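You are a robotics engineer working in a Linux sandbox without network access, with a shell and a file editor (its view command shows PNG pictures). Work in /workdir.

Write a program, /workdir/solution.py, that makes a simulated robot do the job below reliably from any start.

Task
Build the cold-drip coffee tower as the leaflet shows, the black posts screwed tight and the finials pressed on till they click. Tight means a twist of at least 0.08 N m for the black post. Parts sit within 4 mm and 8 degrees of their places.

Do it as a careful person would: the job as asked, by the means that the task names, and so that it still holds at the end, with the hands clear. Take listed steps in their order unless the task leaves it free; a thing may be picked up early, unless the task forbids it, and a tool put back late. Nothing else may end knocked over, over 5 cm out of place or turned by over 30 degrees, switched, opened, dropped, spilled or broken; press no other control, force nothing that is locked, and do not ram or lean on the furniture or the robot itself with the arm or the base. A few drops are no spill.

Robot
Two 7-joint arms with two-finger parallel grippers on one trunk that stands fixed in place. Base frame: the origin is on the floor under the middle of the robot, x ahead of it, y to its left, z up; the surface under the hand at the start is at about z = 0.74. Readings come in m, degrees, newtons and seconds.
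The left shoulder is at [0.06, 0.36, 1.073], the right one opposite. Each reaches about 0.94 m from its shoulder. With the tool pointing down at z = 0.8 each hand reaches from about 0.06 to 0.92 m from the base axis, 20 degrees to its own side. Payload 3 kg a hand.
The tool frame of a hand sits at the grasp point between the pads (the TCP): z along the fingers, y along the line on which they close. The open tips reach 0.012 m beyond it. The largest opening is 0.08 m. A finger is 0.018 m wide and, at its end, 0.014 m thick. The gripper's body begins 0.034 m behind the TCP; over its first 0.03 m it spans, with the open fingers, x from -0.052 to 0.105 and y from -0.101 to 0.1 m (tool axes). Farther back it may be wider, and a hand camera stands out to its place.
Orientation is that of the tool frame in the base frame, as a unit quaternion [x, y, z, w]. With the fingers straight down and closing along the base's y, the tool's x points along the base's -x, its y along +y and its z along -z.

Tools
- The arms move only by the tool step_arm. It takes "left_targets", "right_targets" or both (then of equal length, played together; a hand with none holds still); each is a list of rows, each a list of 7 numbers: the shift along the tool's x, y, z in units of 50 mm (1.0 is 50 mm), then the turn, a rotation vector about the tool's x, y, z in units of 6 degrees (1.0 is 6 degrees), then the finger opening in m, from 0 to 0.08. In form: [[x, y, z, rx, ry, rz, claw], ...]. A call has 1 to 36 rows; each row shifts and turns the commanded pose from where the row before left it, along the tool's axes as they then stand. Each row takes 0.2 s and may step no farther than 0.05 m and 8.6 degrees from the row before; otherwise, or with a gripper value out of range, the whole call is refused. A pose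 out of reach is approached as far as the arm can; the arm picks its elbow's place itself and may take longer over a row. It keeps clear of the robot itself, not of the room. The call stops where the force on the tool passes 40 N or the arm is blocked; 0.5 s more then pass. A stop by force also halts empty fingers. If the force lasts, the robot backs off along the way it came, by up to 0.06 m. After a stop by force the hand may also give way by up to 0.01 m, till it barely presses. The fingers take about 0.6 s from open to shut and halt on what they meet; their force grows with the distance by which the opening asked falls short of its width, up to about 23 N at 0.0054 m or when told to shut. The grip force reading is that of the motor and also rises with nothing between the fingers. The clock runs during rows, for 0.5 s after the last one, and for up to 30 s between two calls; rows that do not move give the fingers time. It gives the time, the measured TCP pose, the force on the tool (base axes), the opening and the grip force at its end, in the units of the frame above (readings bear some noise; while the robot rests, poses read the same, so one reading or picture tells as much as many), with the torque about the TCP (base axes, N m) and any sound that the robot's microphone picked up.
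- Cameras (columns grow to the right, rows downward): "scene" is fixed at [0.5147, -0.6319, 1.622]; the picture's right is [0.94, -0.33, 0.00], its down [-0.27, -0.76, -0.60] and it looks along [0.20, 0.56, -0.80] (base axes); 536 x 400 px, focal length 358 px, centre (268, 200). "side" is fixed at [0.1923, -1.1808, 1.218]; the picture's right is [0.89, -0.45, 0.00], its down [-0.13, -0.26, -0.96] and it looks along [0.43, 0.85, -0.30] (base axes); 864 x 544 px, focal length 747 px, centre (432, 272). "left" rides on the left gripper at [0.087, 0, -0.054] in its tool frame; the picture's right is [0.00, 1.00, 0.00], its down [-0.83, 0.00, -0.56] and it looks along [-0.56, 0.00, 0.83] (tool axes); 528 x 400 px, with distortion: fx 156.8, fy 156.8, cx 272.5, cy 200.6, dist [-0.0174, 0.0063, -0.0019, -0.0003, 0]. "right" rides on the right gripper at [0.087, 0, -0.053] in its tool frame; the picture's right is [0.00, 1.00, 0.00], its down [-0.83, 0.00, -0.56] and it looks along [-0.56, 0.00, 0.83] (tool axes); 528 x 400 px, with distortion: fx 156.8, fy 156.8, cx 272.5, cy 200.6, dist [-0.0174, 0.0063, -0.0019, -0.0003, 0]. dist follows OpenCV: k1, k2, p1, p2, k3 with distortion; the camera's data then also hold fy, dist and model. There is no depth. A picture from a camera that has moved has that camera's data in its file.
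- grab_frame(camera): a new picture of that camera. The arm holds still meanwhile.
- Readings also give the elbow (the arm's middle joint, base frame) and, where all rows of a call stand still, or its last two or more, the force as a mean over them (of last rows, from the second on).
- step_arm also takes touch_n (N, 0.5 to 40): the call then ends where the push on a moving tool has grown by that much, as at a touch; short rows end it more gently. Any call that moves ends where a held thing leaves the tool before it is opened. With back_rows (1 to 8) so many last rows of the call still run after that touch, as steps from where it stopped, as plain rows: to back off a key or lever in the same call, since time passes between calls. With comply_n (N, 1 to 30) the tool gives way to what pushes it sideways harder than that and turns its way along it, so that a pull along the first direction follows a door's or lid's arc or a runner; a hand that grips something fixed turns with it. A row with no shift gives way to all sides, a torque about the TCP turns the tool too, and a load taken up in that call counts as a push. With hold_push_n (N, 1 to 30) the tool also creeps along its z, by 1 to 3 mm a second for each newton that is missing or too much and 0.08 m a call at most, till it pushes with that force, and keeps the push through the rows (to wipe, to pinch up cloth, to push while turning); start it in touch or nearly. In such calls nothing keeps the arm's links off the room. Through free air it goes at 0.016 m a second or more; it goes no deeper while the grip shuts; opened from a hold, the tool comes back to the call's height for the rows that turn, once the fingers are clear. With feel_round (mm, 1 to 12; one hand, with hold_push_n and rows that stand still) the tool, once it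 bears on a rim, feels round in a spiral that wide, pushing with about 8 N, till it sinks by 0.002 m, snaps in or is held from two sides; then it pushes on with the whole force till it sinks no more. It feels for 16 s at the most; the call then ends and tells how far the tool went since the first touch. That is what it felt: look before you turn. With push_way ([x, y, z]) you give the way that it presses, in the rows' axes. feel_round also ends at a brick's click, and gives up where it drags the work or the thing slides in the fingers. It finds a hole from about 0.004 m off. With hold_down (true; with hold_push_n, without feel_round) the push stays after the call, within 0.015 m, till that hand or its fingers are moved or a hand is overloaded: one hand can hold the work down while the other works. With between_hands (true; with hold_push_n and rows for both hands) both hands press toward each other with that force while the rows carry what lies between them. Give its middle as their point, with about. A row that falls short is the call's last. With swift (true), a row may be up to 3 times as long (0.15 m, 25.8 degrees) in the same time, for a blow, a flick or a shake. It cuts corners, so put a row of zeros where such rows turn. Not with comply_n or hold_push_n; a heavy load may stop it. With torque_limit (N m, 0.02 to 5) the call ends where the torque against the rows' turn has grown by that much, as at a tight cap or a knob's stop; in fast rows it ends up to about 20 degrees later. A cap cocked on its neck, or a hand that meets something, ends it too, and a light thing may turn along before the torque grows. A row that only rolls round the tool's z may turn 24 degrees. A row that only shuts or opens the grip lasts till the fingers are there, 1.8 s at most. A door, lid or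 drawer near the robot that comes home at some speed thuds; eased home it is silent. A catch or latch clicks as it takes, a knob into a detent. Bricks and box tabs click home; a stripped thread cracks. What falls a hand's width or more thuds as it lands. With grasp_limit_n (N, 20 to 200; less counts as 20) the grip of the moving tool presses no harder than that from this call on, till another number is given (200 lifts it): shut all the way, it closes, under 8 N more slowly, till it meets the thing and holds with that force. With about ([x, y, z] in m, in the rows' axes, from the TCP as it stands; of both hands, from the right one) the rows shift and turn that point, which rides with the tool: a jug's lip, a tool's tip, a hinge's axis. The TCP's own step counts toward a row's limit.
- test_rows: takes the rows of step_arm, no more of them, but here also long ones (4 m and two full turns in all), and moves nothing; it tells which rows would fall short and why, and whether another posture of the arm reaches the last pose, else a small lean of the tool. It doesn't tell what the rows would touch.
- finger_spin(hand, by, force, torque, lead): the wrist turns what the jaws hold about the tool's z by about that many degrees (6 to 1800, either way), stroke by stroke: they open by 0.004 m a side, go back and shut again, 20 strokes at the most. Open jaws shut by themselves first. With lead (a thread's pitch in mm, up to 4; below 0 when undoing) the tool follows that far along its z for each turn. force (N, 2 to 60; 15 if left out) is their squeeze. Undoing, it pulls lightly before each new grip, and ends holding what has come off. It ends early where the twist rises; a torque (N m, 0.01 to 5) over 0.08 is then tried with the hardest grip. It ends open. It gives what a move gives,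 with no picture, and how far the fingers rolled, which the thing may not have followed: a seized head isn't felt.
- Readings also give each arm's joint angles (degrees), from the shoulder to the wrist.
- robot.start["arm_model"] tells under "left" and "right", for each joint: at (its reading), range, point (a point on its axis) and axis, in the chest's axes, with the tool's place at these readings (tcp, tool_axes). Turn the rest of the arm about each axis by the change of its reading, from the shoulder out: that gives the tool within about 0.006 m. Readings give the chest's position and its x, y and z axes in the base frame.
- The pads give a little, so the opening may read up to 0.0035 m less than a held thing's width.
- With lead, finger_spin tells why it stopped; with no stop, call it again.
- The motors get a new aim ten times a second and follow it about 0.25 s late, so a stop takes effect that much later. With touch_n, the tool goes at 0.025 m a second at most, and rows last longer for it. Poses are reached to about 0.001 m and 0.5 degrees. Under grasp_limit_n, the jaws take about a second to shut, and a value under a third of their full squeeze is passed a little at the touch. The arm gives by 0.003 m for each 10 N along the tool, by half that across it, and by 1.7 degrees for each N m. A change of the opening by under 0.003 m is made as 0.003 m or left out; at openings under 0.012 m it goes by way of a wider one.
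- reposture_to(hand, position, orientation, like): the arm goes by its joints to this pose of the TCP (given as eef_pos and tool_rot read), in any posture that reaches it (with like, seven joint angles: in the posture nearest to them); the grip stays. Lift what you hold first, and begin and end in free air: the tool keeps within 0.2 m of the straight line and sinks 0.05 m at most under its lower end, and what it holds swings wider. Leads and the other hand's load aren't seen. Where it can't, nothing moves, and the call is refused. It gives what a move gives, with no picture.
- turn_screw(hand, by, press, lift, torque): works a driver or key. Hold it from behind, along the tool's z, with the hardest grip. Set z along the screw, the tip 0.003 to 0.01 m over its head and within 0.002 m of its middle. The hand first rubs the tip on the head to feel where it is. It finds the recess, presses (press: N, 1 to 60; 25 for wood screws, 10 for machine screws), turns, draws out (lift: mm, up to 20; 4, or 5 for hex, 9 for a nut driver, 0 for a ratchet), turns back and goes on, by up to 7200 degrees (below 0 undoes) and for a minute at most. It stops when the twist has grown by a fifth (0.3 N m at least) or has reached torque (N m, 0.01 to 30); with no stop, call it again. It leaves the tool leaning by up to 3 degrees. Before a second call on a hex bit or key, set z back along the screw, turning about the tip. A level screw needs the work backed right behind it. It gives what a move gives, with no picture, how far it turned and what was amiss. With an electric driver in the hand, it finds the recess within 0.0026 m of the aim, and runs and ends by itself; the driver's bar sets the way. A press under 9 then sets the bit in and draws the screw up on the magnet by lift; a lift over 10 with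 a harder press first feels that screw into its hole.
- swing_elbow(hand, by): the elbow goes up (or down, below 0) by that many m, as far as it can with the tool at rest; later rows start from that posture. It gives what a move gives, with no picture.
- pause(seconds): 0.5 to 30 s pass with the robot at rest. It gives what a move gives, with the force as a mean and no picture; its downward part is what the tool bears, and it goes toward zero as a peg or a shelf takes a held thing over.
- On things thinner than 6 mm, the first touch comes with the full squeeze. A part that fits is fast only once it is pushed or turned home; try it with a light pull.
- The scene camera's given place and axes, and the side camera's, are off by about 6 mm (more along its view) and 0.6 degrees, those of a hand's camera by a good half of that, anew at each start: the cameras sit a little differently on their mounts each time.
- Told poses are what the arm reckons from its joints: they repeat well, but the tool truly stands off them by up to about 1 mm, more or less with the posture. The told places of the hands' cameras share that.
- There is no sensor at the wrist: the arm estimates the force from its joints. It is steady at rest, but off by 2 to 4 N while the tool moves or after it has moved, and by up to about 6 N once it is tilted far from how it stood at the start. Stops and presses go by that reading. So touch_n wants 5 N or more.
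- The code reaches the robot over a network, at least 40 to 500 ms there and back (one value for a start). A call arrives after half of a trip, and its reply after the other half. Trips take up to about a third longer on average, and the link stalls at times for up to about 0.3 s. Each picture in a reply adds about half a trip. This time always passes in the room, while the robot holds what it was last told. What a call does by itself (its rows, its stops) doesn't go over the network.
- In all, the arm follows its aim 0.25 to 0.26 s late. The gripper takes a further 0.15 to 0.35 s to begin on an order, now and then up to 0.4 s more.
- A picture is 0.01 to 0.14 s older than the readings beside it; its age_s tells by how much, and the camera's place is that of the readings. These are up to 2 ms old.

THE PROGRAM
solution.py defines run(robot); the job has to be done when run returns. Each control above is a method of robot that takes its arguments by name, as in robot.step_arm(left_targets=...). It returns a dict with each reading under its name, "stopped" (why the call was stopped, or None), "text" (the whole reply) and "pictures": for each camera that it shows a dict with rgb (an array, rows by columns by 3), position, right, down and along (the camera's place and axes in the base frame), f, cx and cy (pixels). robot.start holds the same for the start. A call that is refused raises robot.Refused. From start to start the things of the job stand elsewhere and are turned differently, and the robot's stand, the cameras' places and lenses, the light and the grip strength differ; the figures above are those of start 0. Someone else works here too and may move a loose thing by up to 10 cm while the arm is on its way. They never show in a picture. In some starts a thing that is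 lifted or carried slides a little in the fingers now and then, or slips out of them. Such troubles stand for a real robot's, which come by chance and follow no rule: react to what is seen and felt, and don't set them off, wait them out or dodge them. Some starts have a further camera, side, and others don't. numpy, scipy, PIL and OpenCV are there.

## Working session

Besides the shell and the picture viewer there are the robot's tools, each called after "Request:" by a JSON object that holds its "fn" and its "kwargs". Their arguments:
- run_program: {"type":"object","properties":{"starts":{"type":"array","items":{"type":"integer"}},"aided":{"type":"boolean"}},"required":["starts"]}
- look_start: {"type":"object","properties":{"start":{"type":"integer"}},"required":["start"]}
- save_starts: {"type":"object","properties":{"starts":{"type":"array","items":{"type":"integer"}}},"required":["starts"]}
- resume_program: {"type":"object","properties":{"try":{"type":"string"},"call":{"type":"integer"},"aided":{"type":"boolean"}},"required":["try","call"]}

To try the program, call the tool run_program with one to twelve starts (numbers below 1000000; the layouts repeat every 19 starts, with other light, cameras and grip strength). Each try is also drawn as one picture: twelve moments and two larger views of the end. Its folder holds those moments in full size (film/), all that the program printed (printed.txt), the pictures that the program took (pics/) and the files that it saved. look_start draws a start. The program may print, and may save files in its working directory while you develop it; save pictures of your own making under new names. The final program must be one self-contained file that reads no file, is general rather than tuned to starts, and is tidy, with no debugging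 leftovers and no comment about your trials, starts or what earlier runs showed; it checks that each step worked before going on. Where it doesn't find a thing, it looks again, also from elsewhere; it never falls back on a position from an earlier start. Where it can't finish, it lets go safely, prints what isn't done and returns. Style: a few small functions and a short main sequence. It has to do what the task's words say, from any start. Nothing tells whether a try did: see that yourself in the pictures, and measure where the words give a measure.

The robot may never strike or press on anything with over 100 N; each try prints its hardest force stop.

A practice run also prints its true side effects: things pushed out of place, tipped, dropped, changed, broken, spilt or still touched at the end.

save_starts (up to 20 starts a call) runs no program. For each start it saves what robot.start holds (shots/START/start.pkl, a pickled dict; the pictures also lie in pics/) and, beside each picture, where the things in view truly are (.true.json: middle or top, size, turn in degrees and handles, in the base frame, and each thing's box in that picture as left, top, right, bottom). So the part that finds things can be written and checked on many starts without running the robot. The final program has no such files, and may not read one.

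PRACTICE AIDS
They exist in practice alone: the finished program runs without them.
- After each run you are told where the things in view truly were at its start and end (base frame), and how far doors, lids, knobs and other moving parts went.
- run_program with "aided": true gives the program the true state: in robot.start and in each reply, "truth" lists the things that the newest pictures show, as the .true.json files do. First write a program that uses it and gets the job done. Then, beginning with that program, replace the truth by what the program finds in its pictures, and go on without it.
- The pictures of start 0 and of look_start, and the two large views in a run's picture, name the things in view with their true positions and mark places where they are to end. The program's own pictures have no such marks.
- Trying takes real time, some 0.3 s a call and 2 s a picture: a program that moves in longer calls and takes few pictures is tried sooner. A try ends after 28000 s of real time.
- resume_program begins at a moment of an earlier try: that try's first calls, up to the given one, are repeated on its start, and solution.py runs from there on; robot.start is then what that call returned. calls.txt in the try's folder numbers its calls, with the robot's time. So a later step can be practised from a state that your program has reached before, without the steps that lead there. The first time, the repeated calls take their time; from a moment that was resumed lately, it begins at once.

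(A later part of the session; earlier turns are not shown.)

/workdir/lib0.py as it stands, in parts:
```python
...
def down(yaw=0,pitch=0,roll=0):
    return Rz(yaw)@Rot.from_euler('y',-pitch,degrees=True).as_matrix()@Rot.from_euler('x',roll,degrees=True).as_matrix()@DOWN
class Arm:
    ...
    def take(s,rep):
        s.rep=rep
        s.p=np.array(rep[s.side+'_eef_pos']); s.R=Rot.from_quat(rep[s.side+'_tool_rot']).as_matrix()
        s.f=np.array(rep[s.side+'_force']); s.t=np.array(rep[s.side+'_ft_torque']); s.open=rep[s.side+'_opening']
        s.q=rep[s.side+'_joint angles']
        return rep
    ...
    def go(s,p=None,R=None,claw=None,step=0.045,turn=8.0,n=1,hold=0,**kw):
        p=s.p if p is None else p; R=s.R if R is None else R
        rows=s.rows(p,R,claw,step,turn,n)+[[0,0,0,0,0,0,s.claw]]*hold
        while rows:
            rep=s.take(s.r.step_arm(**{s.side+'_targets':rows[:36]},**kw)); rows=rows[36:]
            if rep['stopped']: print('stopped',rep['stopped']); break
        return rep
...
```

Request:
{"fn": "run_program", "kwargs": {"starts": [15,34,53]}}

```text
start 15: the program ran to its end; ended at 152 s after 28 calls; force stops 0; side effects: none; picture: runs/006_start15/film.png
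truly, at the start (base frame, m): tower base middle [0.602, -0.107, 0.756], turned 3.0 degrees; three-armed shelf middle [0.525, 0.095, 0.745], turned 35.0 degrees; three-armed shelf middle [0.722, 0.098, 0.745], turned 136.0 degrees; brass post middle [0.626, 0.277, 0.805], turned -78.0 degrees; brass post middle [0.684, 0.289, 0.805], turned -78.0 degrees; brass post middle [0.743, 0.301, 0.805], turned -78.0 degrees; small carafe middle [0.712, -0.374, 0.784], turned -116.0 degrees; grounds cup middle [0.525, -0.436, 0.77], turned 123.0 degrees; ceramic filter middle [0.436, -0.381, 0.765], turned 142.0 degrees; sprinkler plate middle [0.784, -0.17, 0.747], turned 21.0 degrees; water flask middle [0.65, -0.554, 0.788], turned 114.0 degrees; flask lid middle [0.453, -0.152, 0.748], turned -19.0 degrees; drip needle middle [0.561, -0.307, 0.813], turned -52.0 degrees; black post middle [0.615, 0.328, 0.816], turned -78.0 degrees; brass finial middle [0.474, -0.215, 0.75], turned 98.0 degrees; black post middle [0.674, 0.34, 0.816], turned -78.0 degrees
truly, at the end (base frame, m): tower base middle [0.61, -0.025, 0.756], turned -1.0 degrees; three-armed shelf middle [0.525, 0.095, 0.745], turned 35.0 degrees; three-armed shelf middle [0.722, 0.098, 0.745], turned 136.0 degrees; brass post middle [0.626, 0.277, 0.805], turned -78.0 degrees; brass post middle [0.684, 0.289, 0.805], turned -78.0 degrees; brass post middle [0.743, 0.301, 0.805], turned -78.0 degrees; small carafe middle [0.712, -0.374, 0.784], turned -116.0 degrees; grounds cup middle [0.525, -0.436, 0.77], turned 123.0 degrees; ceramic filter middle [0.436, -0.381, 0.765], turned 142.0 degrees; sprinkler plate middle [0.784, -0.17, 0.747], turned 21.0 degrees; water flask middle [0.65, -0.554, 0.788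], turned 114.0 degrees; flask lid middle [0.453, -0.152, 0.748], turned -19.0 degrees; drip needle middle [0.561, -0.307, 0.813], turned -52.0 degrees; black post middle [0.612, 0.039, 0.824], turned -119.0 degrees; brass finial middle [0.474, -0.215, 0.75], turned 98.0 degrees; black post middle [0.674, 0.34, 0.816], turned -78.0 degrees

start 34: the program ran to its end; ended at 144 s after 28 calls; force stops 0; side effects: none; picture: runs/006_start34/film.png
truly, at the start (base frame, m): tower base middle [0.602, -0.107, 0.756], turned 3.0 degrees; three-armed shelf middle [0.525, 0.095, 0.745], turned 35.0 degrees; three-armed shelf middle [0.722, 0.098, 0.745], turned 136.0 degrees; brass post middle [0.626, 0.277, 0.805], turned -78.0 degrees; brass post middle [0.684, 0.289, 0.805], turned -78.0 degrees; brass post middle [0.743, 0.301, 0.805], turned -78.0 degrees; small carafe middle [0.712, -0.374, 0.784], turned -116.0 degrees; grounds cup middle [0.525, -0.436, 0.77], turned 123.0 degrees; ceramic filter middle [0.436, -0.381, 0.765], turned 142.0 degrees; sprinkler plate middle [0.784, -0.17, 0.747], turned 21.0 degrees; water flask middle [0.65, -0.554, 0.788], turned 114.0 degrees; flask lid middle [0.453, -0.152, 0.748], turned -19.0 degrees; drip needle middle [0.561, -0.307, 0.813], turned -52.0 degrees; black post middle [0.615, 0.328, 0.816], turned -78.0 degrees; brass finial middle [0.474, -0.215, 0.75], turned 98.0 degrees; black post middle [0.674, 0.34, 0.816], turned -78.0 degrees
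truly, at the end (base frame, m): tower base middle [0.608, -0.026, 0.756], turned -2.0 degrees; three-armed shelf middle [0.525, 0.095, 0.745], turned 35.0 degrees; three-armed shelf middle [0.722, 0.098, 0.745], turned 136.0 degrees; brass post middle [0.626, 0.277, 0.805], turned -78.0 degrees; brass post middle [0.684, 0.289, 0.805], turned -78.0 degrees; brass post middle [0.743, 0.301, 0.805], turned -78.0 degrees; small carafe middle [0.712, -0.374, 0.784], turned -116.0 degrees; grounds cup middle [0.525, -0.436, 0.77], turned 123.0 degrees; ceramic filter middle [0.436, -0.381, 0.765], turned 142.0 degrees; sprinkler plate middle [0.784, -0.17, 0.747], turned 21.0 degrees; water flask middle [0.65, -0.554, 0.788], turned 114.0 degrees; flask lid middle [0.453, -0.152, 0.748], turned -19.0 degrees; drip needle middle [0.561, -0.307, 0.813], turned -52.0 degrees; black post middle [0.611, 0.038, 0.824], turned -121.0 degrees; brass finial middle [0.474, -0.215, 0.75], turned 98.0 degrees; black post middle [0.674, 0.34, 0.816], turned -78.0 degrees

start 53: the program ran to its end; ended at 147 s after 28 calls; force stops 0; side effects: none; picture: runs/006_start53/film.png
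truly, at the start (base frame, m): tower base middle [0.602, -0.107, 0.756], turned 3.0 degrees; three-armed shelf middle [0.525, 0.095, 0.745], turned 35.0 degrees; three-armed shelf middle [0.722, 0.098, 0.745], turned 136.0 degrees; brass post middle [0.626, 0.277, 0.805], turned -78.0 degrees; brass post middle [0.684, 0.289, 0.805], turned -78.0 degrees; brass post middle [0.743, 0.301, 0.805], turned -78.0 degrees; small carafe middle [0.712, -0.374, 0.784], turned -116.0 degrees; grounds cup middle [0.525, -0.436, 0.77], turned 123.0 degrees; ceramic filter middle [0.436, -0.381, 0.765], turned 142.0 degrees; sprinkler plate middle [0.784, -0.17, 0.747], turned 21.0 degrees; water flask middle [0.65, -0.554, 0.788], turned 114.0 degrees; flask lid middle [0.453, -0.152, 0.748], turned -19.0 degrees; drip needle middle [0.561, -0.307, 0.813], turned -52.0 degrees; black post middle [0.615, 0.328, 0.816], turned -78.0 degrees; brass finial middle [0.474, -0.215, 0.75], turned 98.0 degrees; black post middle [0.674, 0.34, 0.816], turned -78.0 degrees
truly, at the end (base frame, m): tower base middle [0.611, -0.036, 0.756], turned 4.0 degrees; three-armed shelf middle [0.525, 0.095, 0.745], turned 35.0 degrees; three-armed shelf middle [0.722, 0.098, 0.745], turned 136.0 degrees; brass post middle [0.626, 0.277, 0.805], turned -78.0 degrees; brass post middle [0.684, 0.289, 0.805], turned -78.0 degrees; brass post middle [0.743, 0.301, 0.805], turned -78.0 degrees; small carafe middle [0.712, -0.374, 0.784], turned -116.0 degrees; grounds cup middle [0.525, -0.436, 0.77], turned 123.0 degrees; ceramic filter middle [0.436, -0.381, 0.765], turned 142.0 degrees; sprinkler plate middle [0.784, -0.17, 0.747], turned 21.0 degrees; water flask middle [0.65, -0.554, 0.788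], turned 114.0 degrees; flask lid middle [0.453, -0.152, 0.748], turned -19.0 degrees; drip needle middle [0.561, -0.307, 0.813], turned -52.0 degrees; black post middle [0.607, 0.028, 0.824], turned -116.0 degrees; brass finial middle [0.474, -0.215, 0.75], turned 98.0 degrees; black post middle [0.674, 0.34, 0.816], turned -78.0 degrees
```

```bash
cd /workdir; for R in $(ls -d runs/* | tail -3); do echo $R; head -1 $R/log.txt; tail -1 $R/log.txt; done; cut -c1-420 $(ls -d runs/* | tail -3 | head -1)/log.txt
```

```text
runs/006_start15
[0.5281 0.0223 1.1461] [0.6135 0.0222 1.0934] 1798309054.034097
1798309270.913444
runs/006_start34
[0.3202 0.0476 1.145 ] [0.4079 0.0482 1.0924] 1798309055.485599
1798309257.44202
runs/006_start53
[0.3982 0.0079 1.1324] [0.4855 0.0083 1.0796] 1798309055.801117
1798309274.878637
[0.5281 0.0223 1.1461] [0.6135 0.0222 1.0934] 1798309054.034097
at t 6.4 p [0.6153 0.3284 0.851 ] tilt [ 0.   -0.11 11.93] f [ 0.3 -0.1 -1.2] T [ 0.14  0.05 -0.06] open 0.04 gf 0.0 stop None
     wall 8 left joints allow a turn about the tool's z of: [260.0, -140.0] ['stopped', 'text', "left joints allow a turn about the tool's z of", 'pictures']
grip t 7.7 p [0.6153 0.3283 0.8511] tilt [ 0.   -0.11 11.93] f [ 0.4 -0.4 -0.7] T [ 0.15  0.04 -0.08] open 0.0151 gf 38.8 stop None
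     wall 11 left joints allow a turn about the tool's z of: [260.0, -140.0] ['stopped', 'text', "left joints allow a turn about the tool's z of", 'pictures']
lift t 9.3 p [0.6153 0.3279 0.8809] tilt [ 0.11  0.   11.93] f [ 0.3  1.2 -1.2] T [-0.04  0.12 -0.09] open 0.0151 gf 38.2 stop None
     wall 15 left joints allow a turn about the tool's z of: [260.0, -140.0] ['stopped', 'text', "left joints allow a turn about the tool's z of", 'pictures']
above t 14.1 p [ 0.5979 -0.0431  0.8767] tilt [  0.    -0.23 -29.8 ] f [ 1.5  1.3 -0.9] T [ 0.05  0.2  -0.08] open 0.0151 gf 38.7 stop None
     wall 25 left joints allow a turn about the tool's z of: [240.0, -140.0] ['stopped', 'text', "left joints allow a turn about the tool's z of", 'pictures']
stopped stopped in row 7 (left hand): the force on the tool changed by as much as was asked; the commanded pose now lies on the row's line, as far along as the tool got
touch t 16.3 p [ 0.5981 -0.0429  0.8632] tilt [  0.    -0.12 -29.66] f [0.6 0.3 1.2] T [-0.01  0.06 -0.02] open 0.0151 gf 39.2 stop stopped in row 7 (left hand): the force on the tool changed by as much as was asked; the commanded pose now lies on the row's line, as far along as the tool got
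     wall 29 left joints allow a turn about the tool's z of: [240.0, -140.0] | stopped in row 7 (left hand): the force on the tool changed by as much as was asked; the commanded pose now lies on the row's line, as far along as the tool got ['stopped', 'text', "left joints allow a turn about the tool's z of", 'stopped in row 7 (left hand)', 'pictures']
feel t 30.2 p [ 0.601  -0.0344  0.8638] tilt [ -1.16   0.12 -30.02] f [-2.3 -6.8  8.3] T [-0.4   0.25 -0.07] open 0.0151 gf 38.7 stop None
     wall 56 left joints allow a turn about the tool's z of: [240.0, -140.0] | the left tool went since the first touch: [0.0028, 0.0086, 0.0004] ['stopped', 'text', "left joints allow a turn about the tool's z of", 'the left tool went since the first touch', 'pictures']
spin t 72.6 p [ 0.6014 -0.0271  0.8638] tilt [  0.31  -0.47 150.09] f [ 0.1  1.1 -0.2] T [ 0.04 -0.03 -0.09] open 0.0263 gf 0.1 stop None
     wall 117 fingers rolled: 720.0 | strokes: 5 ['stopped', 'text', 'fingers rolled', 'strokes', 'pictures']
spin t 121.2 p [ 0.6016 -0.0269  0.8618] tilt [ -0.31  -0.93 149.98] f [ 1.   0.1 -0.8] T [ 0.    0.16 -0.12] open 0.0256 gf 0.0 stop None
     wall 168 fingers rolled: 720.0 | strokes: 5 ['stopped', 'text', 'fingers rolled', 'strokes', 'pictures']
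spin t 142.0 p [ 0.6014 -0.0265  0.8618] tilt [  0.36   0.12 -62.01] f [ 0.8  1.2 -0.6] T [0.01 0.03 0.01] open 0.0256 gf 0.0 stop the twist at the wrist rose to the torque asked for
     wall 195 fingers rolled: 22.0 | strokes: 2 | stopped: the twist at the wrist rose to the torque asked for ['stopped', 'text', 'fingers rolled', 'strokes', 'pictures']
pull t 144.9 p [ 0.6012 -0.0266  0.8625] tilt [  0.6    0.36 -62.01] f [ 0.4 -0.1 -6.6] T [ 0.14 -0.05 -0.02] open 0.0151 gf 38.4 stop None
     wall 202 left joints allow a turn about the tool's z of: [210.0, -170.0] ['stopped', 'text', "left joints allow a turn about the tool's z of", 'pictures']
drag t 148.7 p [0.6113 0.039  0.8625] tilt [  0.6    0.24 -62.01] f [ 0.9 -0.1 -5.8] T [ 0.08  0.08 -0.11] open 0.0151 gf 38.7 stop None
     wall 211 left joints allow a turn about the tool's z of: [210.0, -180.0] ['stopped', 'text', "left joints allow a turn about the tool's z of", 'pictures']
1798309270.913444
```

```bash
cd /workdir; cat lib0.py > solution.py; cat >> solution.py <<'E'
import sys,time
SH={'left':np.array([0.06,0.36]),'right':np.array([0.06,-0.36])}
def run(robot):
    sys.stdout=open('log.txt','w',buffering=1); t0=time.time()
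    L=Arm(robot,'left'); A=Arm(robot,'right')
    pics={}; T=[]
    def add(tr):
        if isinstance(tr,dict): tr=tr.get('things',[])
        for t in tr:
            if not any(o['name']==t['name'] and np.allclose(o['centre'],t['centre'],atol=0.003) for o in T): T.append(t)
    add(robot.start['truth'])
    def pic(a,k):
        rep=robot.grab_frame(camera=a.side); a.take(rep); c=rep['pictures'][a.side]; c['tool']=(a.p,a.R); c['open']=a.open; c['side']=a.side; c['q']=a.q; c['truth']=rep['truth']; pics[k]=c; add(rep['truth'])
    def az(a,xy): d=np.array(xy[:2])-SH[a.side]; return np.degrees(np.arctan2(d[1],d[0]))
    def clamp(a,xy,m=0.78):
        d=np.array(xy[:2])-SH[a.side]; n=np.linalg.norm(d); return SH[a.side]+d*min(1,m/n)
    def spin(a,yaw):
        cur=np.degrees(np.arctan2(-a.R[1,0],-a.R[0,0]))
        a.go(a.p,down(yaw),turn=8.4)
    L.go([0.4,0.4,1.1],down())
    for i,(x,y) in enumerate([(0.53,-0.5),(0.74,-0.5),(0.74,-0.3),(0.53,-0.3),(0.53,-0.1),(0.74,-0.1)]):
        A.go([x,y,1.0],down(),hold=1); pic(A,f'sR{i}')
    B=[t for t in T if t['name']=='tower base'][0]['centre']; p=clamp(A,B,0.75); z0=az(A,p)
    for i,(yaw,z) in enumerate([(-75,1.0),(-75,0.91),(0,0.91),(75,0.91),(150,0.91),(75,1.0)]):
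        A.go([*p,z],down(z0+yaw),hold=1); pic(A,f'cR{i}')
    A.go([*p,1.0],down(z0))
    def close(a,t,k):
        c=t['centre']; top=t['foot_top_z'][1]
        p=clamp(a,c); z0=az(a,p)
        z=top+0.035
        for o in T:
            d=np.hypot(*(np.array(o['centre'][:2])-p))
            if d<0.16: z=max(z,o['foot_top_z'][1]-0.02)
            if d<0.11: z=max(z,o['foot_top_z'][1]+0.025)
        s=1 if a.side=='left' else -1
        if p[0]>0.76: z=max(z,0.88)
        a.go([*a.p[:2],0.92]); a.go([*p,0.92],down(z0)); a.go([*p,z],hold=1); pic(a,k+'_0')
        a.go([*p,z],down(z0+50*s),hold=1); pic(a,k+'_1')
    for i,t in enumerate(list(T)):
        if t['name'] not in('tower base','three-armed shelf','black post','brass post') and t['centre'][1]<0.0: close(A,t,t['name'])
    A.go([*A.p[:2],1.0]); A.go([0.4,-0.45,1.1],down())
    for i,(x,y) in enumerate([(0.53,0.3),(0.74,0.3),(0.74,0.1),(0.53,0.1)]):
        L.go([x,y,1.0],down(),hold=1); pic(L,f'sL{i}')
    sh=sorted([t for t in T if t['name']=='three-armed shelf'],key=lambda t:t['centre'][0])
    p=clamp(L,sh[0]['centre'],0.75); z0=az(L,p)
    for i,(yaw,z) in enumerate([(75,1.0),(75,0.91),(0,0.91),(-75,0.91),(-150,0.91),(-75,1.0)]):
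        L.go([*p,z],down(z0+yaw),hold=1); pic(L,f'cL{i}')
    L.go([*p,1.0],down(z0))
    close(L,sh[1],'shelf')
    close(L,[t for t in T if t['name']=='black post'][0],'black post')
    close(L,[t for t in T if t['name']=='brass post'][1],'brass post')
    L.go([*L.p[:2],1.0]); L.go([0.35,0.4,1.1],down())
    pics['scene']=robot.grab_frame(camera='scene')['pictures']['scene']
    pickle.dump((pics,T),open('d1.pkl','wb'))
    print(time.time()-t0)
E
```

```text
(no output)
```

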